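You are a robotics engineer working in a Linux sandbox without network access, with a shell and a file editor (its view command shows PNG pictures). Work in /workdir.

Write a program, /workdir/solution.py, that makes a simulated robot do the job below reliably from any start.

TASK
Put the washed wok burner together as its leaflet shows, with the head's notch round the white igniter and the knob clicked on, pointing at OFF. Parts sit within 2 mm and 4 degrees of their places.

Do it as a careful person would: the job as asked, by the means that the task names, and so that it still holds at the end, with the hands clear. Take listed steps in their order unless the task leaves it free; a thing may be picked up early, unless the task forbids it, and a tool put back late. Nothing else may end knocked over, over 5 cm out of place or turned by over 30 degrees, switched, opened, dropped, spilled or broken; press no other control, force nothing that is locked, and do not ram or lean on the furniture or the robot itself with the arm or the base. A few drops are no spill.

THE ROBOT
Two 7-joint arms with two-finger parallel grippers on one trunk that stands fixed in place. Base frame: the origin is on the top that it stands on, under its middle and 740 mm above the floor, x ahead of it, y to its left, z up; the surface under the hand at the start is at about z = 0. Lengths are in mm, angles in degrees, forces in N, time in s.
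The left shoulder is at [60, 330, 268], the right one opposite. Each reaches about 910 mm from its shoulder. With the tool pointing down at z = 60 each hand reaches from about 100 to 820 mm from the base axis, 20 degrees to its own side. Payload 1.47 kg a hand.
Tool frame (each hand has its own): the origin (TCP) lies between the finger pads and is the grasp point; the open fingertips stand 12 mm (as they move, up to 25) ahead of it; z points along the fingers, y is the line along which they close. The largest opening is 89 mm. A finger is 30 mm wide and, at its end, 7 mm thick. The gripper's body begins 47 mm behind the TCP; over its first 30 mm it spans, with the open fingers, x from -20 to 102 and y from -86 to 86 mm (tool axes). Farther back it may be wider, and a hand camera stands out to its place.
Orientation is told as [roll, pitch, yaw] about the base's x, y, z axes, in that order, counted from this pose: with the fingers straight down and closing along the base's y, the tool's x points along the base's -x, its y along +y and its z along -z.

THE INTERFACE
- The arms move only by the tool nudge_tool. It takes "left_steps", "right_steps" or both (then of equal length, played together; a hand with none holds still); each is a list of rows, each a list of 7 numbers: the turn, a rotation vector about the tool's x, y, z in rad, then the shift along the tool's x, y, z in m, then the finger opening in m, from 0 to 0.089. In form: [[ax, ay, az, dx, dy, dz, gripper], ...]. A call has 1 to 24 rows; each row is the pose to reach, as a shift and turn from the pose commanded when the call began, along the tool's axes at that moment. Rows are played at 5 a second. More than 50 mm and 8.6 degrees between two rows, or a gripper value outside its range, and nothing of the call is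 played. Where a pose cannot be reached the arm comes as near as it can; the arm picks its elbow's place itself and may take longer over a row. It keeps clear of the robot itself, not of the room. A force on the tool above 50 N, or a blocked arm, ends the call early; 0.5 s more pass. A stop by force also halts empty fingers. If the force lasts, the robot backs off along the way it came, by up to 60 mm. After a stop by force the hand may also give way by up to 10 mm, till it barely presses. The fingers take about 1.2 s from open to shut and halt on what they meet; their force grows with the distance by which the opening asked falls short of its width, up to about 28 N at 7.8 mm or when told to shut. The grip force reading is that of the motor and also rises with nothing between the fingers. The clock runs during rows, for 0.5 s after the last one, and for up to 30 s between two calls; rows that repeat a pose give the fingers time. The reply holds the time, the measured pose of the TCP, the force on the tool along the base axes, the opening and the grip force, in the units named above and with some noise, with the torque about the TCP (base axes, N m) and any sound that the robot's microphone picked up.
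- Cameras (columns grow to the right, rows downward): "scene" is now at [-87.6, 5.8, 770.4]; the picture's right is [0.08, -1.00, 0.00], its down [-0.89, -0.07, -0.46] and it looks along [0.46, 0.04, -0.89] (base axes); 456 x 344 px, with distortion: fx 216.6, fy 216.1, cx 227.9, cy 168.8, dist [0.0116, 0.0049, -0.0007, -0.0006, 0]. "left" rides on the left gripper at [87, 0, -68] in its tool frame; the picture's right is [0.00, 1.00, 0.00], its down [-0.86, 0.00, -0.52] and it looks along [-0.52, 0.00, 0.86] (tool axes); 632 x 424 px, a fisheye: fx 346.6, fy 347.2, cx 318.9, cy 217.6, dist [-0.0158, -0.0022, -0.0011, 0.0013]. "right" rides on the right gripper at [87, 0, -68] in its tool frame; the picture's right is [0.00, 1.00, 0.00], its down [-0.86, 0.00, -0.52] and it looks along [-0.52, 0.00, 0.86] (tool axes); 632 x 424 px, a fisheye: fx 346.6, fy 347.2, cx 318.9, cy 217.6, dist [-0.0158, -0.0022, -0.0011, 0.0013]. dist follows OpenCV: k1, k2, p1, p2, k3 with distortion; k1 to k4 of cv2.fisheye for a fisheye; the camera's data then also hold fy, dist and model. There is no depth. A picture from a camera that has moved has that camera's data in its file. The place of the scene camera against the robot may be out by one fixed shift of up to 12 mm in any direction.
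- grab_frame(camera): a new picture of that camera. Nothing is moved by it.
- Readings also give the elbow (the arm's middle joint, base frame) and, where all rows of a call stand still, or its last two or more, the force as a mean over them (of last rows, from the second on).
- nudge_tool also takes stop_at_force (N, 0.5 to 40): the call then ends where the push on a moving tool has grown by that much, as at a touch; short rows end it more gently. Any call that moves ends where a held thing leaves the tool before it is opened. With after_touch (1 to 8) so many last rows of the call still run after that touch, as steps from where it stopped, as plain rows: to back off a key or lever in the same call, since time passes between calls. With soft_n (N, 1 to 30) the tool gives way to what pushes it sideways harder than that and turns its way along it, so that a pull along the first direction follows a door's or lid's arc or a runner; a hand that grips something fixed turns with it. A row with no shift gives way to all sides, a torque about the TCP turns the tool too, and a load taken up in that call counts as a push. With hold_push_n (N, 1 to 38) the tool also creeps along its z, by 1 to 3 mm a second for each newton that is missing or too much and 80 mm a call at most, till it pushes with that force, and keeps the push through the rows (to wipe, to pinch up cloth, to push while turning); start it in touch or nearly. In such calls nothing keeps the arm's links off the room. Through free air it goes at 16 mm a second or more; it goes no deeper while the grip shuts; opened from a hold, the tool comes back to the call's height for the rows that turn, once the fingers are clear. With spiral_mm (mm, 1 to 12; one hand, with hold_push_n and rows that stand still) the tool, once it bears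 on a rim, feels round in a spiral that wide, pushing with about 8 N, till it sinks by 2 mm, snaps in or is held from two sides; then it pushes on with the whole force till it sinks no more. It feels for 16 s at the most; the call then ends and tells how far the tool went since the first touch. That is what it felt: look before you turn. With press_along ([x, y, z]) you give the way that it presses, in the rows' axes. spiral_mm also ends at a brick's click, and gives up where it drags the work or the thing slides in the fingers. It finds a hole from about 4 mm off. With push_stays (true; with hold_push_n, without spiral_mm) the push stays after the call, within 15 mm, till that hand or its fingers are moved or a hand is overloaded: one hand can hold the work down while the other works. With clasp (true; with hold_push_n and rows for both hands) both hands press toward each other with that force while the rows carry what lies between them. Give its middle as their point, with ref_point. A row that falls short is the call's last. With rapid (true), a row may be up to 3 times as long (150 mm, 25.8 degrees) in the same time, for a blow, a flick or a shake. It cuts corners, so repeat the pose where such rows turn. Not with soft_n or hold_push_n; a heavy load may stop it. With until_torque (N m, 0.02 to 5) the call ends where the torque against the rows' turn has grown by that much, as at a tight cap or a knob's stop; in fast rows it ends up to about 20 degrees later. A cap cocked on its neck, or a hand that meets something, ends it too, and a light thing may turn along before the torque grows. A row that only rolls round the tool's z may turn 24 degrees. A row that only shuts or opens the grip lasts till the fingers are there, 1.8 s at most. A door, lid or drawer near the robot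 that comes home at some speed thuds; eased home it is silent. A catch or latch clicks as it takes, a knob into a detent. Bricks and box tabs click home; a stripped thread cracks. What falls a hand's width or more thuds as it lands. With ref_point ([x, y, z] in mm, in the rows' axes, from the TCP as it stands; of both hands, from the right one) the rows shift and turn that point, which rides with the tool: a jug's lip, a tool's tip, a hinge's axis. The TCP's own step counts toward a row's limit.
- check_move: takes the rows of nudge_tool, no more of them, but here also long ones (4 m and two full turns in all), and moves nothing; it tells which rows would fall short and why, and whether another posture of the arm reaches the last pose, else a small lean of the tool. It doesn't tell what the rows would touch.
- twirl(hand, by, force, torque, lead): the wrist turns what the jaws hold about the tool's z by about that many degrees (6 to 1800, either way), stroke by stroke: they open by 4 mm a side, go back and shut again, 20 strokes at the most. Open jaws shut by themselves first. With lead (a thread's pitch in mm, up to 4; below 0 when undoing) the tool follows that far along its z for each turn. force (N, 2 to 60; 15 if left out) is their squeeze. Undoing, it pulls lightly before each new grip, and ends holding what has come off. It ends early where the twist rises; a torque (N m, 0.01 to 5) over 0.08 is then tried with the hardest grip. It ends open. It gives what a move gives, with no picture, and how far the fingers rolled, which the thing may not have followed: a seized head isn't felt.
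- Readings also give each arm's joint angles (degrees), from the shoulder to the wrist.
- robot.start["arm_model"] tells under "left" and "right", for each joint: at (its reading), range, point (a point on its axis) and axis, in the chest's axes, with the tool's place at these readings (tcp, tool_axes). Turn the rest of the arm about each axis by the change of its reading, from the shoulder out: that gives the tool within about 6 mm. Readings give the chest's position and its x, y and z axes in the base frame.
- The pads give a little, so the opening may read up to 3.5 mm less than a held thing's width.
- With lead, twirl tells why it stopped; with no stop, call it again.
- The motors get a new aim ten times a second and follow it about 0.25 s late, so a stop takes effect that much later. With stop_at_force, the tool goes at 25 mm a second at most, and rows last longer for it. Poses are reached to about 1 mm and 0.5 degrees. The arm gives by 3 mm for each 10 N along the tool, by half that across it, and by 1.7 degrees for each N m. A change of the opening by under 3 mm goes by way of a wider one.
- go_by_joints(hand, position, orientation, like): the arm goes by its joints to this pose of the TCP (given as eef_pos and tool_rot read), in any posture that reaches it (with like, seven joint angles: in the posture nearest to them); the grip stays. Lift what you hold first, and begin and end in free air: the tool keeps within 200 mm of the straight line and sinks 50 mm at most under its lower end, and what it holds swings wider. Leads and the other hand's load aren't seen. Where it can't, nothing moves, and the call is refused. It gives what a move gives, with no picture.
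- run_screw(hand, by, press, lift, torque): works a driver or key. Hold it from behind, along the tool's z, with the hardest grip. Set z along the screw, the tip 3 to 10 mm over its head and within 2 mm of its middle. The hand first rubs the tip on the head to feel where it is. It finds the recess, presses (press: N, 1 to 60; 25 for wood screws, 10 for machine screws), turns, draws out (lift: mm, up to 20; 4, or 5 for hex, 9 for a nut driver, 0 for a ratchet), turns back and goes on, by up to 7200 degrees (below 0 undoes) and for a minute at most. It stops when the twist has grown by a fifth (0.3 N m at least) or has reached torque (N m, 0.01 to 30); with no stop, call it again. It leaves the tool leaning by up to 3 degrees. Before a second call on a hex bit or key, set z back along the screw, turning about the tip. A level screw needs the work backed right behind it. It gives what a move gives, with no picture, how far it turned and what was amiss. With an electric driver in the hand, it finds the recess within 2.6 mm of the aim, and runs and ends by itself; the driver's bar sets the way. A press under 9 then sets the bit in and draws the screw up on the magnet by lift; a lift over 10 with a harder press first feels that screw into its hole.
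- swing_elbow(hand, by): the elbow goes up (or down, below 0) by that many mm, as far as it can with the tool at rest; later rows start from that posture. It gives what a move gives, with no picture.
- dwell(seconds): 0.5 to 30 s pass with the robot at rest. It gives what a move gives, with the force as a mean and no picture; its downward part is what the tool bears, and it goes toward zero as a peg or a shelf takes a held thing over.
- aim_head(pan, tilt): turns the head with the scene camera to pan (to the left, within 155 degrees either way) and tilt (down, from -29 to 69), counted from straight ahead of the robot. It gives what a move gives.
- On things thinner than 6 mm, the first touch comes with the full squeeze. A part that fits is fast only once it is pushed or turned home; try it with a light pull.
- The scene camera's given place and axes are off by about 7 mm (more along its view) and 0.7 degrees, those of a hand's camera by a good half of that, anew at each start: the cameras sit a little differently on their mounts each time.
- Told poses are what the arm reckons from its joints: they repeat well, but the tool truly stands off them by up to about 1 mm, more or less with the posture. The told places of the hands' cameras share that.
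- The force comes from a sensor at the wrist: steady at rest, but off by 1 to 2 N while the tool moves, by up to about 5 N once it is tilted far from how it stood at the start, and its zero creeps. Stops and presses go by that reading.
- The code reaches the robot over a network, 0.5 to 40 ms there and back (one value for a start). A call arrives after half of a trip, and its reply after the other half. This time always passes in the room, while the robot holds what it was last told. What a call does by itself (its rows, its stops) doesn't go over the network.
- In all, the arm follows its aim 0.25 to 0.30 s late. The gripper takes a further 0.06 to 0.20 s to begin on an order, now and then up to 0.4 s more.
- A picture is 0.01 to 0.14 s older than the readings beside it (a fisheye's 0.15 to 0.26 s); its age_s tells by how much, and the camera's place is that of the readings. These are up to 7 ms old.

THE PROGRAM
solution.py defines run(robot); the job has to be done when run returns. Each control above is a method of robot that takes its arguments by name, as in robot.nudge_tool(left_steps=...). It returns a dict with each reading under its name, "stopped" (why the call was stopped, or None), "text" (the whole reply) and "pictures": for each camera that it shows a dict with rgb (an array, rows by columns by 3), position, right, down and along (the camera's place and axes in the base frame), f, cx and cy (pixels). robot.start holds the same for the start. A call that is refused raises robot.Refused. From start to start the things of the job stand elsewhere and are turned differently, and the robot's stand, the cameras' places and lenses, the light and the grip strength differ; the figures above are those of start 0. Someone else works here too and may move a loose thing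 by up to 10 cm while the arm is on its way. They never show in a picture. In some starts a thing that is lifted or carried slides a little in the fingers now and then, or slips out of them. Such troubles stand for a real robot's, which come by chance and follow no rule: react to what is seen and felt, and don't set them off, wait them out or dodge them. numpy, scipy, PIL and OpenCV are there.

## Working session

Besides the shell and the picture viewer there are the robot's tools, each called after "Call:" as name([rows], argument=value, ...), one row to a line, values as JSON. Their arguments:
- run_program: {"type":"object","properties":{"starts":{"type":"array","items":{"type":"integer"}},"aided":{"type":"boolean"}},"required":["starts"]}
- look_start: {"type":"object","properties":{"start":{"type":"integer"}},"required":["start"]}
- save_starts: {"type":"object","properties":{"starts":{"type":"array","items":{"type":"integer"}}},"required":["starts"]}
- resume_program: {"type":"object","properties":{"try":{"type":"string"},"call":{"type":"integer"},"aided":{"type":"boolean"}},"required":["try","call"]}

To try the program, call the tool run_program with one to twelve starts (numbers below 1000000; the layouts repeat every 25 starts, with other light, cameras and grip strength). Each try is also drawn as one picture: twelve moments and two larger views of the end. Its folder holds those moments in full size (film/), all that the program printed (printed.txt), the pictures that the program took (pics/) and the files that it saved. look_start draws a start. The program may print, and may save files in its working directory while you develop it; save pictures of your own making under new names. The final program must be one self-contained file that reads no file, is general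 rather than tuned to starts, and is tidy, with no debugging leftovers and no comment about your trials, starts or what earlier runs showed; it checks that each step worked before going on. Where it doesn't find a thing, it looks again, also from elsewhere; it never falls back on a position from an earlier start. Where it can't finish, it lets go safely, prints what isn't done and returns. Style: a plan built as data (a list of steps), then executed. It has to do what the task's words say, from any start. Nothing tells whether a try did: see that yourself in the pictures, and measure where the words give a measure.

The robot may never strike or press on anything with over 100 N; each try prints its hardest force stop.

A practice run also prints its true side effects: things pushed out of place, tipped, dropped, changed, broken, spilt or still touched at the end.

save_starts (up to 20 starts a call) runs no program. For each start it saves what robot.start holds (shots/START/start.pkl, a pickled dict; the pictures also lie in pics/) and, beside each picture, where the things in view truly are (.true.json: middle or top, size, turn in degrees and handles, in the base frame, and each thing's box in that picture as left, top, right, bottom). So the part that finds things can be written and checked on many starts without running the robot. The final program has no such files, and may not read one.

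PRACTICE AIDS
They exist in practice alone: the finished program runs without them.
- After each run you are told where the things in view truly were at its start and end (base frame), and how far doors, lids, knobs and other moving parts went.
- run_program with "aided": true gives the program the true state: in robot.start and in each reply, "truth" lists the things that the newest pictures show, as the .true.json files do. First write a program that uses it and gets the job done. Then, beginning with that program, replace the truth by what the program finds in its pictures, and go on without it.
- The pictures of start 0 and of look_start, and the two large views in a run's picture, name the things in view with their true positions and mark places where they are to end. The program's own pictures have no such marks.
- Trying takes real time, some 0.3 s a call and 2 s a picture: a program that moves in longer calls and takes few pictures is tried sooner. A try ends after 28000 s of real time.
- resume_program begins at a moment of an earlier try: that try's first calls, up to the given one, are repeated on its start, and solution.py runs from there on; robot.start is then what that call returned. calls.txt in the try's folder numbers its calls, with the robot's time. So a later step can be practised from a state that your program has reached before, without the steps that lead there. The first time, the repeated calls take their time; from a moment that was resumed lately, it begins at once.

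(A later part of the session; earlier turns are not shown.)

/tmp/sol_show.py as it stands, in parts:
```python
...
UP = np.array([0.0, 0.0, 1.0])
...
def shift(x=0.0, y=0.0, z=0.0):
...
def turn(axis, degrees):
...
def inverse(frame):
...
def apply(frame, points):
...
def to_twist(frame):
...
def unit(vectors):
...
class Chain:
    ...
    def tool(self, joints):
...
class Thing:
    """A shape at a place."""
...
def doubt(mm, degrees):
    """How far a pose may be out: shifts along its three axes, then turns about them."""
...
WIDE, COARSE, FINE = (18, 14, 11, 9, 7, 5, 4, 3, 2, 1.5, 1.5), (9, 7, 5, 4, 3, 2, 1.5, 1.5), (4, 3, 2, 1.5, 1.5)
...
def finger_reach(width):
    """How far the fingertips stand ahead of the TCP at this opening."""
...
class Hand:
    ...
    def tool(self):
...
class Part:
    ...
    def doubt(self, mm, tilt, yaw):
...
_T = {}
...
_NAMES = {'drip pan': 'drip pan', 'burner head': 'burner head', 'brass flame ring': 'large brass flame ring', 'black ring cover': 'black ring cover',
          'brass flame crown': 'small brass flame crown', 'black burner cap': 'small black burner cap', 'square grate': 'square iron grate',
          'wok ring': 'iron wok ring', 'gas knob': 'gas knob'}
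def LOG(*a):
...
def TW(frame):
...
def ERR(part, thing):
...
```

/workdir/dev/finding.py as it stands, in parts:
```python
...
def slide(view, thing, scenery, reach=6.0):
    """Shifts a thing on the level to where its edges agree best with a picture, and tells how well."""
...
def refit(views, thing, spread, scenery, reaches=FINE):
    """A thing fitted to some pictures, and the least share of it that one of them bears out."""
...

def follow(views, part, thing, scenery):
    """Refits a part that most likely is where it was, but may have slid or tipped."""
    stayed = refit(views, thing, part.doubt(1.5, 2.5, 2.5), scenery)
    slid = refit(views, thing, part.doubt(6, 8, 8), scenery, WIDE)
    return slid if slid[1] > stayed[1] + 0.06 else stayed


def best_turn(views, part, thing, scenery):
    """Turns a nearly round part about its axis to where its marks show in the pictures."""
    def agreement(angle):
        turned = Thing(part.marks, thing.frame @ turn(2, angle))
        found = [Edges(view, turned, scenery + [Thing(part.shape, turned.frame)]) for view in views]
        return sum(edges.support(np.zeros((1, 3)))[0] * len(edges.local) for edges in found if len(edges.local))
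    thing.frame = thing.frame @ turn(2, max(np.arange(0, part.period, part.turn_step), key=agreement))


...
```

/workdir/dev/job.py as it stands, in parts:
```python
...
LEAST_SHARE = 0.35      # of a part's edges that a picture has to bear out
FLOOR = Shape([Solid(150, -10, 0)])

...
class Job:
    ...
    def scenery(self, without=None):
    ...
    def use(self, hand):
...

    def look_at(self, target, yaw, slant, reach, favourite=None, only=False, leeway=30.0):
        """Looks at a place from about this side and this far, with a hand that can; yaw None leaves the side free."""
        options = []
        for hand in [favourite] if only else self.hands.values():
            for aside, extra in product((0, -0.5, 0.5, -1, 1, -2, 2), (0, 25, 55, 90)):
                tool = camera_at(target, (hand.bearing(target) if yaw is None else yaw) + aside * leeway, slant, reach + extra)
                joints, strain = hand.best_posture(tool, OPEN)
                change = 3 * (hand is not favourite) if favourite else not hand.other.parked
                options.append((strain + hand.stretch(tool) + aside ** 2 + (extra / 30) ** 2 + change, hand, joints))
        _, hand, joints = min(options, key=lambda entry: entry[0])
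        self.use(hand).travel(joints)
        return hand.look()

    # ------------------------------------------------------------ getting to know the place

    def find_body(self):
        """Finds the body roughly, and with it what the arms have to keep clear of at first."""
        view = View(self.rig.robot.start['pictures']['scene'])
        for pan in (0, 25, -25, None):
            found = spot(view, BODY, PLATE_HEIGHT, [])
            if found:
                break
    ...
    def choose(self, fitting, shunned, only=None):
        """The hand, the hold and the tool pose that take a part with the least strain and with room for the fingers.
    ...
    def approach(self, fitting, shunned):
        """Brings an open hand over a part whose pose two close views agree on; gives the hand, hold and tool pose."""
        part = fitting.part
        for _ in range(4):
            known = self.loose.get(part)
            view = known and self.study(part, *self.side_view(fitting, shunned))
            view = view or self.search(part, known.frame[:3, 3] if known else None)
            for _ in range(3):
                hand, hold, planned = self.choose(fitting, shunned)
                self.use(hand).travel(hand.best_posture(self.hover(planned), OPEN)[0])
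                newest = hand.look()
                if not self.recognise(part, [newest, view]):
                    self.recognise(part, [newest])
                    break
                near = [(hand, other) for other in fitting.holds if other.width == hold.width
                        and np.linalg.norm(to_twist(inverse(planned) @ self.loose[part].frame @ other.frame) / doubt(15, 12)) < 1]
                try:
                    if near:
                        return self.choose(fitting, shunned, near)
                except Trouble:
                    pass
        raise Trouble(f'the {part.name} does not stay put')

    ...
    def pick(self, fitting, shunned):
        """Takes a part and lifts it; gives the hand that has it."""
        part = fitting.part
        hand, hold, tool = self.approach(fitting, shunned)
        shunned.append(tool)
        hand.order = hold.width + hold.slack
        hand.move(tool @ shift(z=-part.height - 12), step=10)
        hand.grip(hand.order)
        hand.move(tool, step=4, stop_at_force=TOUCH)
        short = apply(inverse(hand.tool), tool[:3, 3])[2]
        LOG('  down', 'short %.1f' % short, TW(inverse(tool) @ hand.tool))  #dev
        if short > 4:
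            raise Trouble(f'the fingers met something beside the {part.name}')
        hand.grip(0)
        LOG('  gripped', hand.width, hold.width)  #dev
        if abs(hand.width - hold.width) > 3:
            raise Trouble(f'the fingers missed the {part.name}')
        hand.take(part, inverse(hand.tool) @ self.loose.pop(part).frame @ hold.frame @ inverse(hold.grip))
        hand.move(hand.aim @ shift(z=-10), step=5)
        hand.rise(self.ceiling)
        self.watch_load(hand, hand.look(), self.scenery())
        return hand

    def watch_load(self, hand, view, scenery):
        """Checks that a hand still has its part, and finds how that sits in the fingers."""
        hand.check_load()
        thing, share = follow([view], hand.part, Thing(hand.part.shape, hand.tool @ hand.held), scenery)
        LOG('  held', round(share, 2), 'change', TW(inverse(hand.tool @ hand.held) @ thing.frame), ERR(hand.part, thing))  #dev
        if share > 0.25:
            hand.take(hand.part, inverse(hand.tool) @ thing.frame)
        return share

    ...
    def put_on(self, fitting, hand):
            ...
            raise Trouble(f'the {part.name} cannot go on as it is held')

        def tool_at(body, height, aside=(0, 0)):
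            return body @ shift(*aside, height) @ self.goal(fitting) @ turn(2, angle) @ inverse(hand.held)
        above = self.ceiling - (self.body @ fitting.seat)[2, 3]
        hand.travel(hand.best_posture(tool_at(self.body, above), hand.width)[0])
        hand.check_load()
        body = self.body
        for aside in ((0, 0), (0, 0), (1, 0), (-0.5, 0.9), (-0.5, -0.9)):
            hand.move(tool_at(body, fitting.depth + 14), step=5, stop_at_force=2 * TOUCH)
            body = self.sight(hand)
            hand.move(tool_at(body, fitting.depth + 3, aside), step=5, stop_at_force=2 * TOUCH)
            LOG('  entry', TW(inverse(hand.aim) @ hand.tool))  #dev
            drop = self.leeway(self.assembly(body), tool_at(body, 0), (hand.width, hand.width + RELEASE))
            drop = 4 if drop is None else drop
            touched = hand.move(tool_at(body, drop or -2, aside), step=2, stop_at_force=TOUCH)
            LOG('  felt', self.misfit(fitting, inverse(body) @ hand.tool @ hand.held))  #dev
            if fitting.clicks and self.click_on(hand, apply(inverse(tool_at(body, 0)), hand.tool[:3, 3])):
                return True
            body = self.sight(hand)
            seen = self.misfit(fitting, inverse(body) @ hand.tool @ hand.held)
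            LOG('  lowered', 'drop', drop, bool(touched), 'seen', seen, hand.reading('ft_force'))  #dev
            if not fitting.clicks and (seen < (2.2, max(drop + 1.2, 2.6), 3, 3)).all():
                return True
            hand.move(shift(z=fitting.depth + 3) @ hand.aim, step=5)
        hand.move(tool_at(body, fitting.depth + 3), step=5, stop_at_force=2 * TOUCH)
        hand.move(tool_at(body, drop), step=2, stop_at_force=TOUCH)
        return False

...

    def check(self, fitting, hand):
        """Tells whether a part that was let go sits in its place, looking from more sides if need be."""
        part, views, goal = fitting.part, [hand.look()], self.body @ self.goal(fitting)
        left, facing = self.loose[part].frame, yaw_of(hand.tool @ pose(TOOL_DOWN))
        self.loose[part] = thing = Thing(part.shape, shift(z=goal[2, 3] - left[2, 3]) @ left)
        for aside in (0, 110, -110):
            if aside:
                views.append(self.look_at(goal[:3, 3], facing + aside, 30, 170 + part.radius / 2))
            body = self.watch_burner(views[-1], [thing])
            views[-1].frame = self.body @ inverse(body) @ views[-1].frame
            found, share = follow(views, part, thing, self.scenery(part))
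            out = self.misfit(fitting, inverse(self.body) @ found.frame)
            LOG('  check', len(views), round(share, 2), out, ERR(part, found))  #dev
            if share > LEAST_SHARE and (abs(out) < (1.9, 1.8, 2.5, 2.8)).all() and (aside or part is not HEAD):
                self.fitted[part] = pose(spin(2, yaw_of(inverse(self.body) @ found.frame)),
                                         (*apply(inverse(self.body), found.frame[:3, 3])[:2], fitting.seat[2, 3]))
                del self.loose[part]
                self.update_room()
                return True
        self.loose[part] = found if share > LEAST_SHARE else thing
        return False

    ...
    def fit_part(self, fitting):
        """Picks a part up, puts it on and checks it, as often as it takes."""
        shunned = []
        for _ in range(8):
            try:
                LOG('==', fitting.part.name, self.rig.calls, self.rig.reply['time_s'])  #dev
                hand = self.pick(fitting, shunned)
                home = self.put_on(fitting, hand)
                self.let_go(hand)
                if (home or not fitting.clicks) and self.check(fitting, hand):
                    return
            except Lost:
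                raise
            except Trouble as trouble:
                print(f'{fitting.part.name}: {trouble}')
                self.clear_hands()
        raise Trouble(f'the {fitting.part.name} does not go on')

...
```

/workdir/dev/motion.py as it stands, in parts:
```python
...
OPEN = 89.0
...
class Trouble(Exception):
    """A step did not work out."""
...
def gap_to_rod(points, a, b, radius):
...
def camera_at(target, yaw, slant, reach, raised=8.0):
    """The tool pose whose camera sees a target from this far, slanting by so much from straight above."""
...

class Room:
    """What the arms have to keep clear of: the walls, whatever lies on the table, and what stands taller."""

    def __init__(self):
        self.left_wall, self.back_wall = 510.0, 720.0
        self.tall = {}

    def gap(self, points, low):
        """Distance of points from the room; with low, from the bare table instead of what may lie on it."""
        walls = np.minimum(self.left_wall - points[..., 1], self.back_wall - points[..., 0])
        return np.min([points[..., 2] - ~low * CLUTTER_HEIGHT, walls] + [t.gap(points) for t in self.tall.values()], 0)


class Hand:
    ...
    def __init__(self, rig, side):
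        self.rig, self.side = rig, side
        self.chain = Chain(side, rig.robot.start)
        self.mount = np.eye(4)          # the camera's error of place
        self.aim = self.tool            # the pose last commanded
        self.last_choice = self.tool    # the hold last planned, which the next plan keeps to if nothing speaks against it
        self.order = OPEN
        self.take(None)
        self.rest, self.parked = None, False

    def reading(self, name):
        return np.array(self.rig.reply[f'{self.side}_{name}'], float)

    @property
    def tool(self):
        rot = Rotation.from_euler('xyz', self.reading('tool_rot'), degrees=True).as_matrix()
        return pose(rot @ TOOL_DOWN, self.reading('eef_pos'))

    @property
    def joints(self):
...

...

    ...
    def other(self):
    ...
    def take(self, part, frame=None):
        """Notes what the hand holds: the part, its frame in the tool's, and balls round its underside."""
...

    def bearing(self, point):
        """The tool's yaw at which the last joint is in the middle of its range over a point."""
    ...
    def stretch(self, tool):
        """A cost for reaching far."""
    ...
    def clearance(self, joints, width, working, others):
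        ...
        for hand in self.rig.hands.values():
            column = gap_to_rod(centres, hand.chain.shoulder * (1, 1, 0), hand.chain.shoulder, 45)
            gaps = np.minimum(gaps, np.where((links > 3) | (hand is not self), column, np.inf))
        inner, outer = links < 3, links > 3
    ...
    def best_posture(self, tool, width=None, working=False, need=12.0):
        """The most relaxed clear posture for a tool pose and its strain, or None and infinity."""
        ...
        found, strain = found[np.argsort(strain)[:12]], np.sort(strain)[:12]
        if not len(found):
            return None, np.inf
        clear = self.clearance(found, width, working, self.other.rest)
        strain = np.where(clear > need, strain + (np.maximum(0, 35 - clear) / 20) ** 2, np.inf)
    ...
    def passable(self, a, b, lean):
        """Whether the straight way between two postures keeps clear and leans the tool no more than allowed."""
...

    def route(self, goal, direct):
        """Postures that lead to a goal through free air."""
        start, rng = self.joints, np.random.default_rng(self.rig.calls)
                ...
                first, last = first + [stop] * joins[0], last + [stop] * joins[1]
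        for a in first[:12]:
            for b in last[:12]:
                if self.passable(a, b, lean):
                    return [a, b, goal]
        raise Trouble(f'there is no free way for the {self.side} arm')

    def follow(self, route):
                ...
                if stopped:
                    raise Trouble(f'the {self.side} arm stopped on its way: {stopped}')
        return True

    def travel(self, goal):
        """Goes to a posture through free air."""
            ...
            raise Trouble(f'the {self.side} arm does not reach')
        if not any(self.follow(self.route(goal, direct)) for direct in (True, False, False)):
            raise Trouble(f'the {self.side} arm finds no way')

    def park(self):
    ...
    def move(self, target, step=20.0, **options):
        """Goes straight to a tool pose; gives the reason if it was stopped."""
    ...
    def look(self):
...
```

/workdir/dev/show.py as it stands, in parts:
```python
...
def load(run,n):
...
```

View /tmp/m.png

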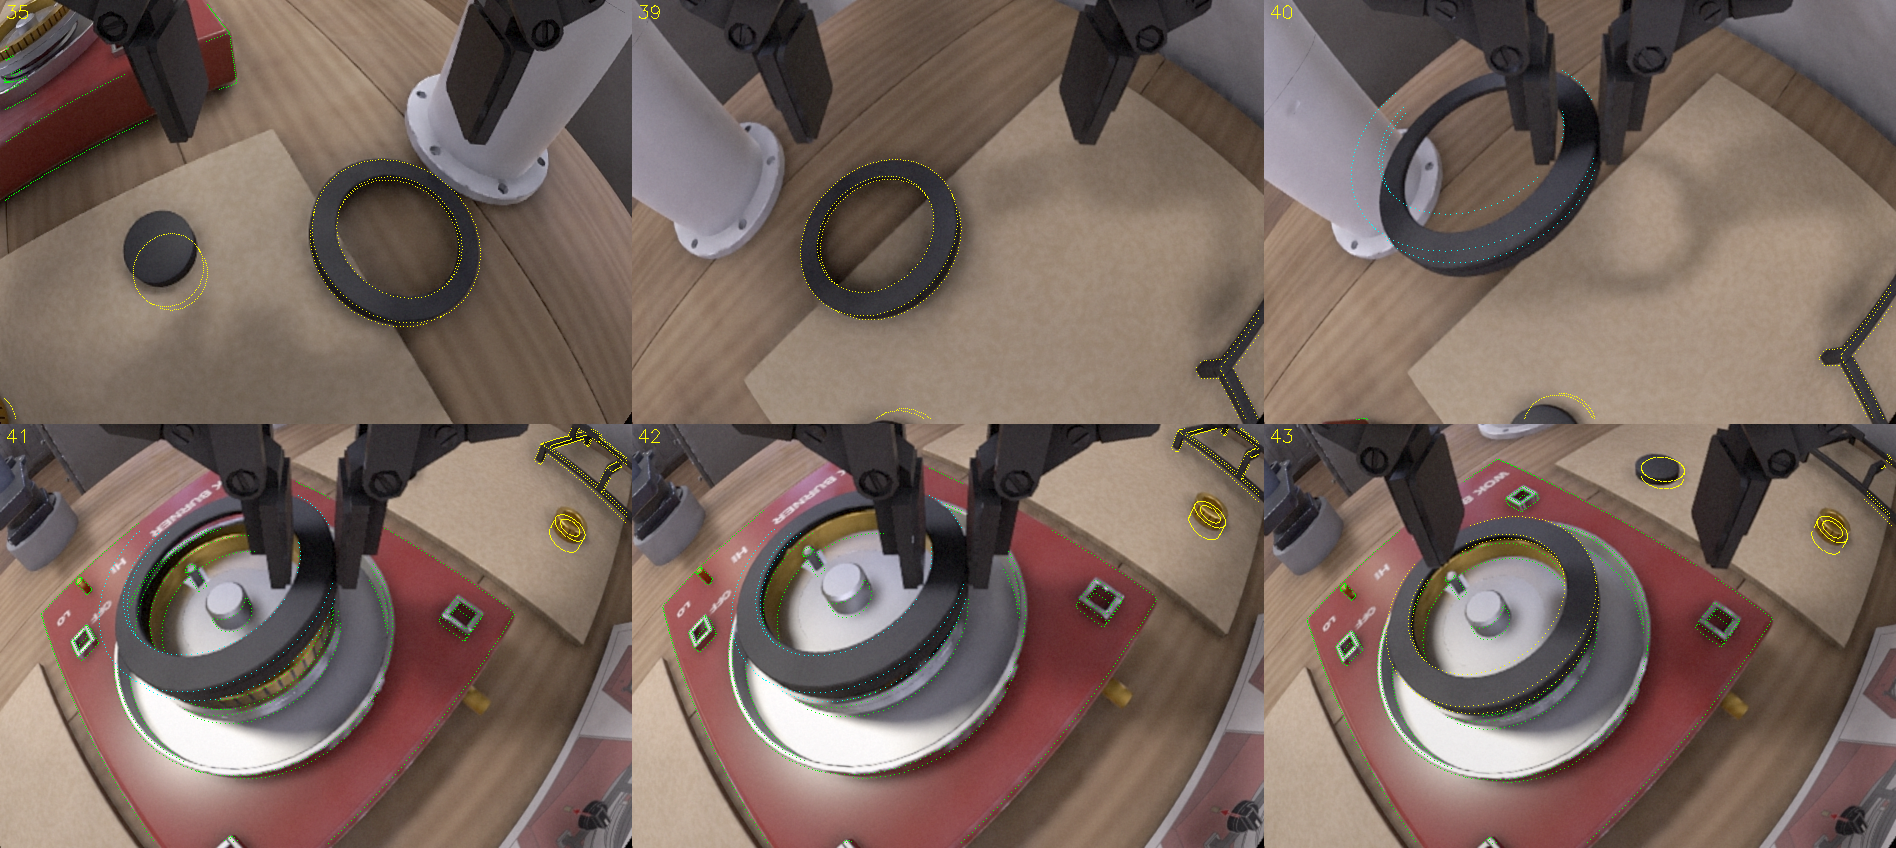

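```bash
cd /workdir; python3 - <<'E'
import re
s=open('dev/finding.py').read()
old=s[s.index('def follow('):s.index('def best_turn(')]
new='''def follow(views, part, thing, scenery, pivot):
    """Refits a part that most likely is where it was, but may have slid, or tipped about a pivot's x and y."""
    results = [(*refit(views, thing, part.doubt(1.5, 2.5, 2.5), scenery), 0.06),
               (*refit(views, thing, part.doubt(6, 8, 8), scenery, WIDE), 0.0)]
    if max(share for _, share, _ in results) < 0.72:
        tipped = [Thing(part.shape, pivot @ turn(0, x) @ turn(1, y) @ inverse(pivot) @ thing.frame)
                  for x, y in product((-14, -7, 0, 7, 14), (-24, -12, 0, 12, 24))]
        for guess in sorted(tipped, key=lambda guess: -slide(views[0], guess, scenery, 3.6))[:3]:
            results.append((*refit(views, guess, part.doubt(3, 5, 5), scenery, COARSE), -0.03))
    return max(results, key=lambda entry: entry[1] + entry[2])[:2]


'''
s=s.replace(old,new); open('dev/finding.py','w').write(s)
E
cat > /tmp/tf.py <<'E'
import sys,glob,time
sys.path.insert(0,'/workdir/dev')
from show import *
N={v:k for k,v in S._NAMES.items()}
for run in sys.argv[1:]:
  for f in sorted(glob.glob(f'/workdir/runs/{run}/p*.pkl')):
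    v=load(run,int(f[-7:-4]))
    if not v.part: continue
    S._T.update(v.truth); t=time.time()
    piv=v.tool@shift(z=finger_reach(v.reply[v.side+'_grip_width'])-4)
    th,sh=follow([v],v.part,v.held,v.assembly+list(v.loose.values()),piv)
    print(run,v.n,v.part.name,'%.2f'%sh,TW(inverse(v.held.frame)@th.frame),ERR(v.part,th),'%.1fs'%(time.time()-t),flush=True)
E
python3 /tmp/tf.py 013_start1 010_start6 | cut -c1-220
```

```text
013_start1 17 drip pan 0.64 [ 0.34 -1.45 -0.92  0.19  0.77 -0.  ] at [ 425.  -139.8  103.8] t0.5 y0.0 | ERR [ 0.  -1.8  0.3] yaw 0.0 true tilt 1 0.7s
013_start1 18 drip pan 0.65 [-0.38 -0.01 -0.16  0.05  0.35 -0.  ] at [360.1  93.3  75.3] t0.5 y15.1 | ERR [ 0.2 -1.7  0.8] yaw 0.0 true tilt 0 0.7s
013_start1 19 drip pan 0.67 [-0.07 -0.23 -0.02  0.02  0.   -0.  ] at [360.5  93.2  56.5] t0.2 y15.1 | ERR [-0.6 -1.8  1. ] yaw 0.0 true tilt 0 0.6s
013_start1 23 burner head 0.64 [-0.41  0.2  -0.16 -0.01  0.06 -0.58] at [ 258.1 -131.7  104.3] t0.0 y-88.3 | ERR [ 0.1 -0.7  0.3] yaw -0.3 true tilt 0 0.4s
013_start1 24 burner head 0.69 [-0.46  0.16  0.17 -0.04 -0.08 -0.25] at [360.8  92.7  86.1] t0.3 y-180.0 | ERR [-0.1 -0.3  0.1] yaw -1.0 true tilt 0 0.6s
013_start1 25 burner head 0.56 [-0.14 -0.09  0.11 -0.22  0.22  0.06] at [360.2  93.9  55.3] t0.1 y-179.9 | ERR [ 0.2 -0.2  0.3] yaw -0.9 true tilt 0 0.6s
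013_start1 30 brass flame ring 0.82 [-0.52  0.15  0.21  0.1   0.28  0.  ] at [209.6 531.4 105.2] t0.6 y-0.0 | ERR [-0.3 -0.6 -0.3] yaw 0.0 true tilt 0 0.0s
013_start1 31 brass flame ring 0.77 [ 0.23  0.26  0.83  0.63 -0.17  0.  ] at [360.9  93.9  98.2] t0.7 y-14.8 | ERR [-0.1 -0.2  0.7] yaw 0.0 true tilt 1 0.1s
013_start1 32 brass flame ring 0.72 [ 0.37  0.23  0.15 -0.4  -0.33  0.  ] at [360.7  93.8  81.8] t0.4 y-14.8 | ERR [-0.3 -0.2  0.3] yaw 0.0 true tilt 1 0.1s
013_start1 40 black ring cover 0.85 [  2.86   1.8  -10.39  10.58  -9.24   0.07] at [202.5 399.8 105.3] t8.0 y0.9 | ERR [-0.2 -0.2  0.2] yaw 0.0 true tilt 8 0.3s
013_start1 41 black ring cover 0.70 [-0.59  1.86 -6.29  3.81 -5.9   0.18] at [360.4  94.9  97.4] t7.2 y0.3 | ERR [-0.2 -0.4  0.4] yaw 0.0 true tilt 7 0.7s
013_start1 42 black ring cover 0.66 [-1.16  1.25 -2.34 -0.54 -1.87  0.  ] at [359.9  96.   85.9] t1.7 y0.3 | ERR [-0.2  0.1  0.9] yaw 0.0 true tilt 2 0.7s
013_start1 46 brass flame crown 0.80 [-0.9  -0.09 -0.39  0.13  0.67  0.  ] at [467.2 363.7 110.5] t0.5 y0.0 | ERR [-0.7 -0.3 -0.5] yaw 0.0 true tilt 0 0.0s
013_start1 47 brass flame crown 0.81 [-0.44 -0.11  0.2   0.25 -0.12  0.  ] at [360.   93.  102.5] t0.3 y44.9 | ERR [-1.  -1.  -0.5] yaw 0.0 true tilt 1 0.1s
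013_start1 48 brass flame crown 0.76 [0.14 0.11 0.13 0.57 0.11 0.  ] at [360.3  93.9  88.1] t0.5 y45.4 | ERR [-0.6 -1.1  0.1] yaw 0.0 true tilt 1 0.1s
013_start1 49 brass flame crown 0.82 [-0.32 -0.05 -0.03  0.01 -0.17 -0.  ] at [359.9  94.  101.7] t0.4 y45.4 | ERR [-1.  -1.  -0.3] yaw 0.0 true tilt 1 0.1s
013_start1 50 brass flame crown 0.62 [ 0.3   0.14 -0.18 -0.   -0.16 -0.  ] at [360.3  93.8  77. ] t0.3 y45.4 | ERR [-0.7 -0.2  0. ] yaw 0.0 true tilt 1 0.4s
013_start1 54 black burner cap 0.82 [-0.66 -0.3  -0.31 -0.15  0.22 -0.  ] at [298.1 312.1 111.6] t0.1 y0.1 | ERR [-0.9  0.1 -1.4] yaw 0.0 true tilt 0 0.0s
013_start1 55 black burner cap 0.74 [ 0.07  0.76  0.21  0.64  0.49 -0.  ] at [360.6  93.6 105.6] t0.7 y-29.7 | ERR [-0.4  0.5 -1.4] yaw 0.0 true tilt 0 0.1s
013_start1 56 black burner cap 0.85 [-0.05 -0.03 -0.11  0.07 -0.1   0.  ] at [360.7  94.3  91.1] t0.4 y-29.7 | ERR [-0.4  0.3 -0.9] yaw 0.0 true tilt 1 0.1s
013_start1 60 square grate 0.83 [-0.36  0.51 -0.42  0.65  0.25 -0.02] at [502.4 517.7 120.1] t3.3 y74.7 | ERR [ 0.2 -0.9 -0.5] yaw -0.3 true tilt 3 0.1s
013_start1 61 square grate 0.84 [-0.61  0.56 -1.37  1.09 -0.13 -0.02] at [359.7  92.9  73.4] t1.2 y89.9 | ERR [ 0.3 -0.1 -0.1] yaw -0.1 true tilt 1 0.2s
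013_start1 62 square grate 0.85 [-0.15  0.64 -0.15  0.41  0.24 -0.01] at [360.1  93.7  54.8] t0.1 y90.4 | ERR [ 0.2 -0.3 -0.7] yaw -0.6 true tilt 0 0.2s
013_start1 66 wok ring 0.86 [-1.78 -0.32 -1.3   0.92 -0.57 -1.3 ] at [ 450.1 -394.2  125.8] t1.4 y30.3 | ERR [ 0.1 -1.6  0.8] yaw -0.7 true tilt 1 0.1s
013_start1 67 wok ring 0.80 [-0.32  0.71 -0.01  0.11 -0.13  0.  ] at [359.6  92.8 124. ] t0.5 y90.5 | ERR [-0.2 -1.2  0. ] yaw -0.5 true tilt 1 0.2s
013_start1 68 wok ring 0.80 [-0.1   0.03 -0.19  0.06  0.08  0.05] at [360.   93.  103.5] t0.2 y90.5 | ERR [ 0.  -1.9  0.5] yaw -0.5 true tilt 0 0.2s
013_start1 72 gas knob 0.81 [-0.09 -0.44 -0.02 -0.27 -0.05 -0.11] at [ 262.3 -219.1  149.4] t0.3 y-60.8 | ERR [ 0.3 -0.  -0.6] yaw 0.2 true tilt 0 0.0s
013_start1 73 gas knob 0.81 [ 0.07 -1.13  0.29 -0.    0.18 -0.19] at [236.8  32.2  83.8] t0.3 y-0.2 | ERR [-0.1 -0.8  0.8] yaw -0.2 true tilt 1 0.1s
010_start6 17 drip pan 0.66 [-1.14 -1.94 -0.73  0.47  0.56 -0.  ] at [ 359.3 -203.5  103. ] t0.9 y0.1 | ERR [-0.6 -0.6  0.5] yaw 0.0 true tilt 1 0.8s
010_start6 18 drip pan 0.59 [ 0.05 -0.53  0.28 -0.39  1.02 -0.  ] at [359.9  43.3  75.3] t1.0 y-43.3 | ERR [-1.  -0.8  0.8] yaw 0.0 true tilt 0 0.8s
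010_start6 19 drip pan 0.62 [-0.09  0.5   0.49 -0.03 -0.05 -0.  ] at [360.4  44.   57.4] t0.2 y-43.2 | ERR [-0.6  0.   0.9] yaw 0.0 true tilt 1 0.7s
010_start6 23 burner head 0.69 [ 0.09 -0.1  -0.58  0.04 -0.   -0.  ] at [ 201.3 -148.6  104. ] t0.0 y1.2 | ERR [-0.7 -0.6  0. ] yaw 0.2 true tilt 0 0.6s
010_start6 24 burner head 0.70 [ 1.38  1.59 -2.31  0.45 -0.87  0.  ] at [358.9  42.7  83.7] t1.0 y-178.3 | ERR [ 0.2 -0.2 -0.3] yaw 1.7 true tilt 1 0.7s
010_start6 25 burner head 0.50 [ 0.06  0.05  0.39 -0.01  0.05 -0.  ] at [360.8  43.7  55.3] t0.3 y-178.3 | ERR [-0.2 -0.3  0.3] yaw 1.7 true tilt 0 0.7s
010_start6 29 brass flame ring 0.76 [-0.81 -0.11  0.48  0.01  0.01  0.  ] at [195.8 511.3 106. ] t0.3 y-0.0 | ERR [-1.2 -0.7  0.5] yaw 0.0 true tilt 0 0.1s
010_start6 30 brass flame ring 0.79 [ 0.25 -0.23 -3.25  0.54 -1.74  0.  ] at [360.5  43.9  93.8] t1.9 y1.8 | ERR [-0.7 -0.2  0.3] yaw 0.0 true tilt 2 0.1s
010_start6 31 brass flame ring 0.69 [ 0.49  0.05  0.45 -0.29 -0.13 -0.  ] at [360.8  44.7  79.5] t0.4 y1.8 | ERR [-1.1 -0.3  1. ] yaw 0.0 true tilt 0 0.5s
010_start6 35 black ring cover 0.84 [-0.24 -1.02  0.09  0.02  0.01  0.  ] at [225.9 373.6 107.4] t0.1 y-0.0 | ERR [-0.1 -0.4  0.4] yaw 0.0 true tilt 0 0.1s
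010_start6 36 black ring cover 0.76 [-0.13  0.16  0.19 -0.07  0.22 -0.  ] at [360.   44.9 103.9] t0.6 y16.7 | ERR [-1.  -0.1 -0.1] yaw 0.0 true tilt 1 0.1s
010_start6 37 black ring cover 0.68 [-0.18  0.06  0.13  0.07 -0.09  0.  ] at [360.8  44.9  87.4] t0.2 y17.2 | ERR [-0.2 -0.1  0.4] yaw 0.0 true tilt 0 0.8s
010_start6 41 brass flame crown 0.80 [-0.72 -0.17  0.6  -0.83  0.15  0.  ] at [145.3 169.  112.3] t0.6 y-0.0 | ERR [-0.7 -1.  -0.7] yaw 0.0 true tilt 0 0.1s
010_start6 42 brass flame crown 0.78 [ 0.24 -0.17  0.11 -0.17 -0.3  -0.  ] at [361.1  43.8 101.9] t0.1 y1.7 | ERR [-0.9 -1.2 -0.1] yaw 0.0 true tilt 1 0.1s
010_start6 43 brass flame crown 0.66 [ 0.02  0.03  0.14 -0.19 -0.25 -0.  ] at [361.1  43.9  77.1] t0.5 y1.7 | ERR [-0.9 -1.1  0.1] yaw 0.0 true tilt 0 0.4s
010_start6 47 black burner cap 0.79 [-1.17 -0.46  0.58  0.04  0.13 -0.  ] at [384.2 223.7 112.1] t0.2 y0.0 | ERR [-0.8 -1.3 -0.9] yaw 0.0 true tilt 0 0.1s
010_start6 48 black burner cap 0.64 [-0.01  0.84 -0.05 -1.02 -0.16  0.  ] at [360.1  45.  107.1] t1.1 y31.9 | ERR [-1.  -1.  -0.9] yaw 0.0 true tilt 0 0.5s
010_start6 49 black burner cap 0.84 [-0.29 -0.07 -0.36  0.08  0.11  0.  ] at [360.4  44.1  86.3] t0.1 y31.8 | ERR [-0.6 -0.9 -1.7] yaw 0.0 true tilt 1 0.1s
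010_start6 54 square grate 0.79 [-0.12 -0.22  0.08 -0.15  0.06 -0.31] at [487.3 434.1 122.9] t3.5 y45.2 | ERR [-0.5 -0.7 -0.7] yaw 0.2 true tilt 3 0.1s
010_start6 55 square grate 0.85 [-3.86 -0.44 -5.14  0.38  5.02 -0.03] at [356.6  43.4  69.6] t5.1 y2.2 | ERR [-1.  -0.7 -0. ] yaw 0.2 true tilt 5 0.2s
010_start6 56 square grate 0.84 [ 0.02  0.08 -0.33 -0.04  0.31  0.11] at [360.3  43.6  54.7] t0.1 y2.2 | ERR [-0.7 -1.4 -0.8] yaw 0.2 true tilt 0 0.2s
010_start6 60 wok ring 0.84 [-0.85  0.4  -1.75  0.58  1.03 -0.21] at [ 316.1 -454.6  126.2] t1.2 y69.4 | ERR [-0.7 -0.4  0.1] yaw -0.6 true tilt 1 0.1s
010_start6 61 wok ring 0.71 [ 1.86 -0.22 -2.93 -0.4  -0.09  3.55] at [359.   44.2 121.1] t0.6 y-174.2 | ERR [-0.9 -0.9  0.1] yaw -0.2 true tilt 1 1.2s
010_start6 62 wok ring 0.79 [ 0.03 -0.06  0.03 -0.19 -0.19  0.05] at [360.9  44.  103.2] t0.2 y-177.6 | ERR [-1.1 -1.   0.2] yaw -0.6 true tilt 0 0.2s
010_start6 66 gas knob 0.72 [-0.66  0.38  0.08 -0.2   0.72 -0.71] at [ 217.6 -316.6  150.9] t0.8 y137.7 | ERR [-0.6 -0.6 -0.1] yaw -0.3 true tilt 0 0.0s
010_start6 67 gas knob 0.59 [-0.85 -0.82  0.14  0.67 -0.33 -0.  ] at [238.7 -21.4  83.1] t0.7 y1.9 | ERR [-1.3 -0.6  0.1] yaw -1.1 true tilt 1 0.6s
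010_start6 68 gas knob 0.65 [ 0.43 -0.16  0.12  0.08 -0.45 -0.05] at [240.5 -20.5  69. ] t0.2 y1.9 | ERR [-0.6 -0.5  1. ] yaw -1.1 true tilt 0 0.5s
010_start6 69 gas knob 0.61 [-0.13  0.03 -0.11 -0.11 -0.28  0.16] at [240.7 -20.3  83. ] t0.6 y2.0 | ERR [-0.4 -0.3  1. ] yaw -1.0 true tilt 0 0.6s
010_start6 70 gas knob 0.65 [ 0.76  0.05  0.55  0.01 -1.69 -0.07] at [241.2 -20.1  69.5] t1.7 y2.0 | ERR [-1.2 -0.1  1.5] yaw -1.0 true tilt 0 0.5s
010_start6 71 gas knob 0.62 [-0.01 -0.43 -0.34  0.12 -0.16  0.03] at [240.5 -20.1  82.7] t0.2 y2.0 | ERR [-0.6 -0.1  0.7] yaw 0.0 true tilt 2 0.6s
010_start6 72 gas knob 0.65 [-0.52  0.12  0.19 -0.17  0.02  0.05] at [241.  -20.6  69.2] t0.2 y2.1 | ERR [-1.  -0.6  1.2] yaw 0.1 true tilt 2 0.5s
010_start6 73 gas knob 0.66 [ 0.27  0.19  0.14 -0.02 -0.05 -0.03] at [240.5 -20.7  82.9] t0.3 y2.0 | ERR [-0.5 -0.7  0.9] yaw 0.0 true tilt 2 0.5s
010_start6 74 gas knob 0.73 [ 0.07  0.26  0.   -0.09 -0.14  0.06] at [239.9 -20.2  58.2] t0.9 y2.0 | ERR [-1.3 -0.1  1.2] yaw -0.0 true tilt 1 0.1s
```

```bash
cd /workdir; python3 - <<'E'
def sub(path, old, new, n=1):
    s=open(path).read(); assert s.count(old)>=1,(path,old); assert n!=1 or s.count(old)==1,(path,old,s.count(old)); open(path,'w').write(s.replace(old,new))
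M='dev/motion.py'; J='dev/job.py'
sub(M,"""            column = gap_to_rod(centres, hand.chain.shoulder * (1, 1, 0), hand.chain.shoulder, 45)
""","""            column = gap_to_rod(centres, hand.chain.shoulder * (1, 1, 0), hand.chain.shoulder, 60)
""")
sub(M,"""        self.order = OPEN
        self.take(None)
""","""        self.barred = []                # poses that the robot found no way to
        self.order = OPEN
        self.take(None)
""")
sub(M,"""        if not len(found):
            return None, np.inf
        clear""","""        if not len(found) or any(alike(tool, other, 25, 15) for other in self.barred):
            return None, np.inf
        clear""")
sub(M,"""    def route(self, goal, direct):
        \"\"\"Postures that lead to a goal through free air.\"\"\"""","""    def route(self, goal, direct):
        \"\"\"Postures that lead to a goal through free air; none if there is no way.\"\"\"""")
sub(M,"""        for a in first[:12]:
            for b in last[:12]:
                if self.passable(a, b, lean):
                    return [a, b, goal]
        raise Trouble(f'there is no free way for the {self.side} arm')
""","""        return next(([a, b, goal] for a, b in product(first[:12], last[:12]) if self.passable(a, b, lean)), [])
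""")
sub(M,"""                    raise Trouble(f'the {self.side} arm stopped on its way: {stopped}')
        return True
""","""                    raise Trouble(f'the {self.side} arm stopped on its way: {stopped}')
        return bool(route)
""")
sub(M,"""        if not any(self.follow(self.route(goal, direct)) for direct in (True, False, False)):
            raise Trouble(f'the {self.side} arm finds no way')
""","""        for direct in (True, False, True):
            if self.follow(self.route(goal, direct)):
                return
            if not direct:
                self.move(shift(*40 * (unit(self.chain.tool(self.rest)[:3, 3] - self.aim[:3, 3]) + UP)) @ self.aim)
        self.barred.append(self.chain.tool(goal))
        raise Trouble(f'the {self.side} arm finds no way')
""")
sub(M,"""class Room:""","""def alike(a, b, mm, degrees):
    return np.linalg.norm(to_twist(inverse(a) @ b) / doubt(mm, degrees)) < 1


class Room:""")
sub(M,"""    def bearing(self, point):""","""    @property
    def pinch(self):
        \"\"\"The frame between the fingertips, about which a held part tips.\"\"\"
        return self.tool @ shift(z=finger_reach(self.width) - 4)

    def bearing(self, point):""")
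s=open(J).read()
old=s[s.index("    def look_at("):s.index("    # ------------------------------------------------------------ getting to know")]
sub(J,old,'''    def vantage(self, target, yaw, slant, reach, hands, leeway):
        """The hand and the posture that come nearest to a wished view with little strain."""
        wishes = []
        for (rank, hand), aside, extra, steeper in product(enumerate(hands), ASIDES, (0, 25, 55, 90), (0, 0.5, 1)):
            side = (hand.bearing(target) if yaw is None else yaw) + aside * leeway
            tool = camera_at(target, side, slant * (1 - steeper), reach + extra)
            wishes.append((2 * rank + hand.stretch(tool) + aside ** 2 + (extra / 30) ** 2 + 16 * steeper, hand, tool))
        best = np.inf, hands[0], None
        for cost, hand, tool in sorted(wishes, key=lambda entry: entry[0]):
            if cost < best[0]:
                joints, strain = hand.best_posture(tool, OPEN)
                best = min(best, (cost + strain, hand, joints), key=lambda entry: entry[0])
        return best[1:]

    def look_at(self, target, yaw, slant, reach, favourite=None, only=False, leeway=30.0):
        """Looks at a place from about this side and this far, with a hand that can; yaw None leaves the side free."""
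        own = favourite or min(self.hands.values(), key=lambda hand: hand.stretch(shift(*target)) + hand.parked / 2)
        for _ in range(3):
            hand, joints = self.vantage(target, yaw, slant, reach, [own] if only else [own, own.other], leeway)
            with suppress(Trouble):
                self.use(hand).travel(joints)
                return hand.look()
        raise Trouble('no hand gets a view of the place')

''')
sub(J,"FLOOR = Shape","ASIDES = (0, -0.5, 0.5, -1, 1, -2, 2, -3, 3, -4.5, 4.5, 6)\nFLOOR = Shape")
sub(J,"""                        and np.linalg.norm(to_twist(inverse(planned) @ self.loose[part].frame @ other.frame) / doubt(15, 12)) < 1]
                try:
                    if near:
                        return self.choose(fitting, shunned, near)
                except Trouble:
                    pass
""","""                        and alike(planned, self.loose[part].frame @ other.frame, 15, 12)]
                with suppress(Trouble):
                    if near:
                        return self.choose(fitting, shunned, near)
""")
sub(J,"""        short = apply(inverse(hand.tool), tool[:3, 3])[2]
        LOG('  down', 'short %.1f' % short, TW(inverse(tool) @ hand.tool))  #dev
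        if short > 4:""","""        LOG('  down', TW(inverse(tool) @ hand.tool))  #dev
        if not alike(hand.tool, tool, 4, 4):""")
sub(J,"Thing(hand.part.shape, hand.tool @ hand.held), scenery)\n        LOG","Thing(hand.part.shape, hand.tool @ hand.held), scenery, hand.pinch)\n        LOG")
sub(J,"found, share = follow(views, part, thing, self.scenery(part))","found, share = follow(views, part, thing, self.scenery(part), thing.frame)")
sub(J,"""        for aside in ((0, 0), (0, 0), (1, 0), (-0.5, 0.9), (-0.5, -0.9)):
""","""        for aside, limit in (((0, 0), 1.0), ((0, 0), 1.3), ((1, 0), 2.2), ((-0.5, 0.9), 2.2), ((-0.5, -0.9), 2.2)):
""")
sub(J,"(seen < (2.2, max(drop + 1.2, 2.6), 3, 3)).all()","(seen < (limit, max(drop + 1.2, 2.6), 3, limit + 0.7)).all()")
sub(J,"def check(self, fitting, hand):","def check(self, fitting, hand, limit):")
sub(J,"(abs(out) < (1.9, 1.8, 2.5, 2.8)).all()","(abs(out) < (limit, 1.8, 3, 2.8)).all()")
sub(J,"""        for _ in range(8):
            try:
                LOG('=='""","""        for limit in np.minimum(np.linspace(1.4, 2.8, 8), 1.9):
            try:
                LOG('=='""")
sub(J,"self.check(fitting, hand):","self.check(fitting, hand, limit):")
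E
python3 dev/t_plan.py 0 1 2 3 4 5 6 7 8 9 10 11 12 13 14 15 16 17 18 19
```

```text
0 pan:r c0 s0.1 seat0.0 d0 0.2s | head:l(FAR) c3 s0.3 seat0.6 d0 0.4s | ring:l c0 s0.0 seat5.0 d3 1.0s | cover:r(FAR) c0 s0.5 seat4.4 d3 1.2s | crown:l c3 s0.5 seat0.9 d0 0.5s | cap:l c0 s0.1 seat1.4 d0 0.6s | grate:l c0 s0.0 seat0.6 d0 0.1s | ring:r c0 s0.0 seat0.6 d0 0.4s | knob:l(FAR) c3 s0.8 seat2.5 d0 0.2s
1 pan:r c0 s0.0 seat0.0 d0 0.2s | head:l(FAR) c0 s0.0 seat0.4 d0 0.2s | ring:l c0 s0.1 seat4.9 d3 1.2s | cover:r(FAR) c4 s2.0 seat4.4 d3 1.3s | crown:l c0 s0.0 seat0.5 d0 0.4s | cap:l c0 s1.4 seat1.4 d0 0.7s | grate:l c0 s0.0 seat0.6 d0 0.1s | ring:r c0 s0.0 seat0.6 d0 0.3s | knob:l(FAR) c0 s0.0 seat0.0 d0 0.0s
2 pan:r c0 s0.0 seat0.0 d0 0.3s | head:r c6 s3.7 seat2.0 d0 0.3s | ring:r(FAR) c0 s0.0 seat4.9 d3 1.6s | cover:r(FAR) c0 s0.1 seat4.4 d3 1.1s | crown:l c0 s0.0 seat0.6 d0 0.4s | cap:l c0 s0.5 seat1.7 d0 0.8s | grate:l c0 s0.0 seat0.6 d0 0.1s | ring:r c0 s0.3 seat0.7 d0 0.4s | knob:r c7 s2.7 seat0.0 d0 0.2s
3 pan:r c0 s0.0 seat0.0 d0 0.2s | head:l(FAR) c0 s0.1 seat0.5 d0 0.1s | ring:l c0 s0.6 seat5.0 d3 1.0s | cover:r(FAR) c0 s0.0 seat4.4 d3 1.5s | crown:r(FAR) c0 s0.0 seat0.5 d0 0.4s | cap:l c0 s0.0 seat1.5 d0 0.6s | grate:l c0 s0.0 seat1.0 d0 0.1s | ring:r c0 s0.1 seat0.6 d0 0.4s | knob:r c3 s2.5 seat0.7 d0 0.2s
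4 pan:r c0 s0.1 seat0.0 d0 0.2s | head:r c0 s0.0 seat0.1 d0 0.1s | ring:l c0 s0.1 seat4.9 d3 1.1s | cover:l c0 s0.7 seat4.4 d3 1.1s | crown:l c3 s0.6 seat0.7 d0 0.5s | cap:l c0 s0.0 seat1.4 d0 0.5s | grate:l c0 s0.0 seat0.6 d0 0.1s | ring:r c0 s0.0 seat0.5 d0 0.3s | knob:l(FAR) c0 s0.1 seat0.9 d0 0.0s
5 pan:r c0 s0.1 seat0.0 d0 0.2s | head:l(FAR) c0 s0.6 seat0.4 d0 0.2s | ring:l c0 s0.1 seat5.0 d3 1.2s | cover:r(FAR) c0 s0.5 seat4.4 d3 1.2s | crown:l c3 s0.2 seat1.1 d0 0.5s | cap:l c0 s0.0 seat1.4 d0 0.5s | grate:l c0 s0.0 seat0.6 d0 0.1s | ring:r c0 s0.2 seat0.5 d0 0.3s | knob:l(FAR) c0 s0.0 seat0.1 d0 0.0s
6 pan:r c0 s0.0 seat0.0 d0 0.2s | head:l(FAR) c0 s0.1 seat0.9 d0 0.2s | ring:l c0 s0.4 seat5.1 d3 1.0s | cover:r(FAR) c0 s0.0 seat4.4 d3 1.5s | crown:r(FAR) c0 s0.0 seat0.5 d0 0.4s | cap:r(FAR) c0 s0.0 seat1.4 d0 0.7s | grate:l c0 s0.2 seat0.6 d0 0.1s | ring:r c0 s0.0 seat0.6 d0 0.2s | knob:l(FAR) c0 s1.0 seat1.4 d0 0.1s
7 pan:r c0 s0.0 seat0.0 d0 0.2s | head:l(FAR) c0 s0.7 seat0.1 d0 0.2s | ring:r(FAR) c4 s1.4 seat4.9 d3 1.5s | cover:r(FAR) c0 s0.1 seat4.4 d3 1.3s | crown:r(FAR) c0 s0.0 seat0.5 d0 0.7s | cap:l c0 s0.1 seat1.4 d0 0.7s | grate:l c0 s0.0 seat0.6 d0 0.1s | ring:r c0 s0.1 seat0.5 d0 0.4s | knob:r c0 s0.0 seat1.3 d0 0.0s
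8 pan:r c0 s0.1 seat0.0 d0 0.2s | head:l(FAR) c0 s2.0 seat1.2 d0 0.2s | ring:l c0 s0.6 seat5.2 d3 1.1s | cover:r(FAR) c0 s0.0 seat4.4 d3 1.9s | crown:l c0 s0.1 seat0.5 d0 0.3s | cap:l c0 s0.0 seat1.4 d0 0.6s | grate:l c0 s0.0 seat0.6 d0 0.1s | ring:r c0 s0.1 seat0.7 d0 0.4s | knob:r c0 s0.5 seat0.1 d0 0.0s
9 pan:r c0 s0.0 seat0.0 d0 0.2s | head:r c0 s0.2 seat0.4 d0 0.2s | ring:l c0 s0.5 seat5.0 d3 1.1s | cover:l c4 s1.1 seat4.4 d3 1.2s | crown:l c0 s0.1 seat0.5 d0 0.4s | cap:r(FAR) c0 s0.3 seat1.4 d0 0.6s | grate:l c0 s0.2 seat0.6 d0 0.1s | ring:r c0 s0.0 seat0.5 d0 0.3s | knob:l(FAR) c0 s1.2 seat0.9 d0 0.1s
10 pan:r c0 s0.0 seat0.0 d0 0.2s | head:r c3 s0.1 seat0.4 d0 0.3s | ring:l c0 s0.2 seat5.0 d3 1.0s | cover:l c0 s0.1 seat4.4 d3 1.2s | crown:r(FAR) c0 s0.0 seat0.5 d0 0.4s | cap:l c0 s0.1 seat3.3 d0 0.7s | grate:l c0 s0.0 seat0.6 d0 0.1s | ring:r c0 s0.0 seat0.5 d0 0.3s | knob:r c3 s3.4 seat0.6 d0 0.2s
11 pan:r c0 s0.1 seat0.0 d0 0.2s | head:l(FAR) c0 s0.2 seat0.7 d0 0.1s | ring:l c0 s0.1 seat4.9 d3 1.2s | cover:r(FAR) c0 s0.2 seat4.4 d3 1.6s | crown:r(FAR) c0 s1.2 seat0.5 d0 0.6s | cap:l c0 s0.0 seat1.4 d0 0.5s | grate:l c0 s0.0 seat0.6 d0 0.1s | ring:r c0 s0.3 seat0.5 d0 0.4s | knob:r c0 s1.2 seat0.2 d0 0.0s
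12 pan:r c0 s0.1 seat0.0 d0 0.2s | head:r c0 s0.4 seat0.2 d0 0.1s | ring:l c0 s0.1 seat4.9 d3 1.0s | cover:l c0 s0.0 seat4.4 d3 1.7s | crown:l c0 s0.3 seat0.5 d0 0.4s | cap:l c0 s0.0 seat1.4 d0 0.4s | grate:l c0 s0.0 seat0.6 d0 0.1s | ring:r c0 s0.0 seat0.5 d0 0.3s | knob:l(FAR) c3 s0.4 seat0.4 d0 0.1s
13 pan:r c0 s0.0 seat0.0 d0 0.2s | head:l(FAR) c0 s0.4 seat1.8 d0 0.1s | ring:l c0 s0.3 seat5.0 d3 1.1s | cover:r(FAR) c0 s0.1 seat4.4 d3 1.7s | crown:l c0 s0.1 seat0.5 d0 0.3s | cap:l c0 s0.0 seat1.5 d0 0.6s | grate:l c0 s0.0 seat0.6 d0 0.2s | ring:r c0 s0.0 seat0.5 d0 0.4s | knob:l(FAR) c0 s2.6 seat0.1 d0 0.1s
14 pan:r c0 s0.0 seat0.0 d0 0.3s | head:l(FAR) c3 s1.0 seat1.6 d0 0.3s | ring:l c4 s3.2 seat4.9 d3 0.9s | cover:r(FAR) c0 s0.1 seat4.4 d3 1.2s | crown:r(FAR) c9 s0.9 seat1.1 d0 0.8s | cap:l c0 s0.0 seat1.4 d0 0.8s | grate:l c0 s0.0 seat0.8 d0 0.1s | ring:r c0 s0.2 seat0.5 d0 0.5s | knob:r c0 s1.5 seat0.8 d0 0.0s
15 pan:r c0 s0.1 seat0.0 d0 0.2s | head:r c0 s0.2 seat0.2 d0 0.0s | ring:l c0 s0.3 seat4.9 d3 1.0s | cover:l c4 s1.2 seat4.4 d3 1.2s | crown:l c0 s0.0 seat0.5 d0 0.4s | cap:l c0 s0.0 seat1.4 d0 0.5s | grate:l c0 s0.0 seat0.6 d0 0.1s | ring:r c0 s0.2 seat0.5 d0 0.4s | knob:l(FAR) c3 s1.1 seat0.7 d0 0.1s
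16 pan:r c0 s0.0 seat0.0 d0 0.3s | head:l(FAR) c0 s0.0 seat0.4 d0 0.1s | ring:l c0 s0.2 seat4.9 d3 1.1s | cover:l c4 s1.0 seat4.4 d3 1.3s | crown:r(FAR) c3 s0.6 seat0.7 d0 1.0s | cap:l c0 s0.0 seat1.4 d0 0.5s | grate:l c0 s0.0 seat0.6 d0 0.1s | ring:r c0 s0.0 seat0.5 d0 0.3s | knob:l(FAR) c0 s0.3 seat0.0 d0 0.0s
17 pan:r c0 s0.0 seat0.0 d0 0.2s | head:l(FAR) c0 s0.0 seat0.3 d0 0.2s | ring:l c0 s0.0 seat5.0 d3 1.7s | cover:r(FAR) c4 s0.1 seat4.4 d3 1.4s | crown:l c0 s1.4 seat0.5 d0 1.7s | cap:l c0 s0.0 seat1.5 d0 0.8s | grate:l c0 s0.0 seat0.6 d0 0.1s | ring:r c0 s0.0 seat0.5 d0 0.4s | knob:r c0 s2.1 seat0.1 d0 0.1s
18 pan:r c0 s0.0 seat0.0 d0 0.2s | head:l(FAR) c3 s0.2 seat0.6 d0 0.4s | ring:l c0 s0.1 seat4.9 d3 1.0s | cover:r(FAR) c0 s0.0 seat4.4 d3 1.6s | crown:l c0 s0.0 seat0.5 d0 0.4s | cap:l c0 s0.0 seat1.4 d0 0.4s | grate:l c0 s0.0 seat0.6 d0 0.1s | ring:r c0 s0.0 seat0.5 d0 0.3s | knob:r c0 s0.9 seat0.1 d0 0.0s
19 pan:r c0 s0.1 seat0.0 d0 0.2s | head:l(FAR) c0 s0.0 seat0.4 d0 0.2s | ring:l c0 s0.4 seat4.9 d3 1.2s | cover:l c0 s1.2 seat4.4 d3 1.8s | crown:l c0 s1.3 seat0.5 d0 0.4s | cap:l c0 s0.1 seat1.4 d0 0.5s | grate:l c0 s0.0 seat0.6 d0 0.2s | ring:r c0 s0.1 seat0.6 d0 0.6s | knob:l(FAR) c0 s0.0 seat0.0 d0 0.0s
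```

```bash
cd /workdir; python3 dev/build.py dev; python3 -c "import solution"
```

```text
(no output)
```

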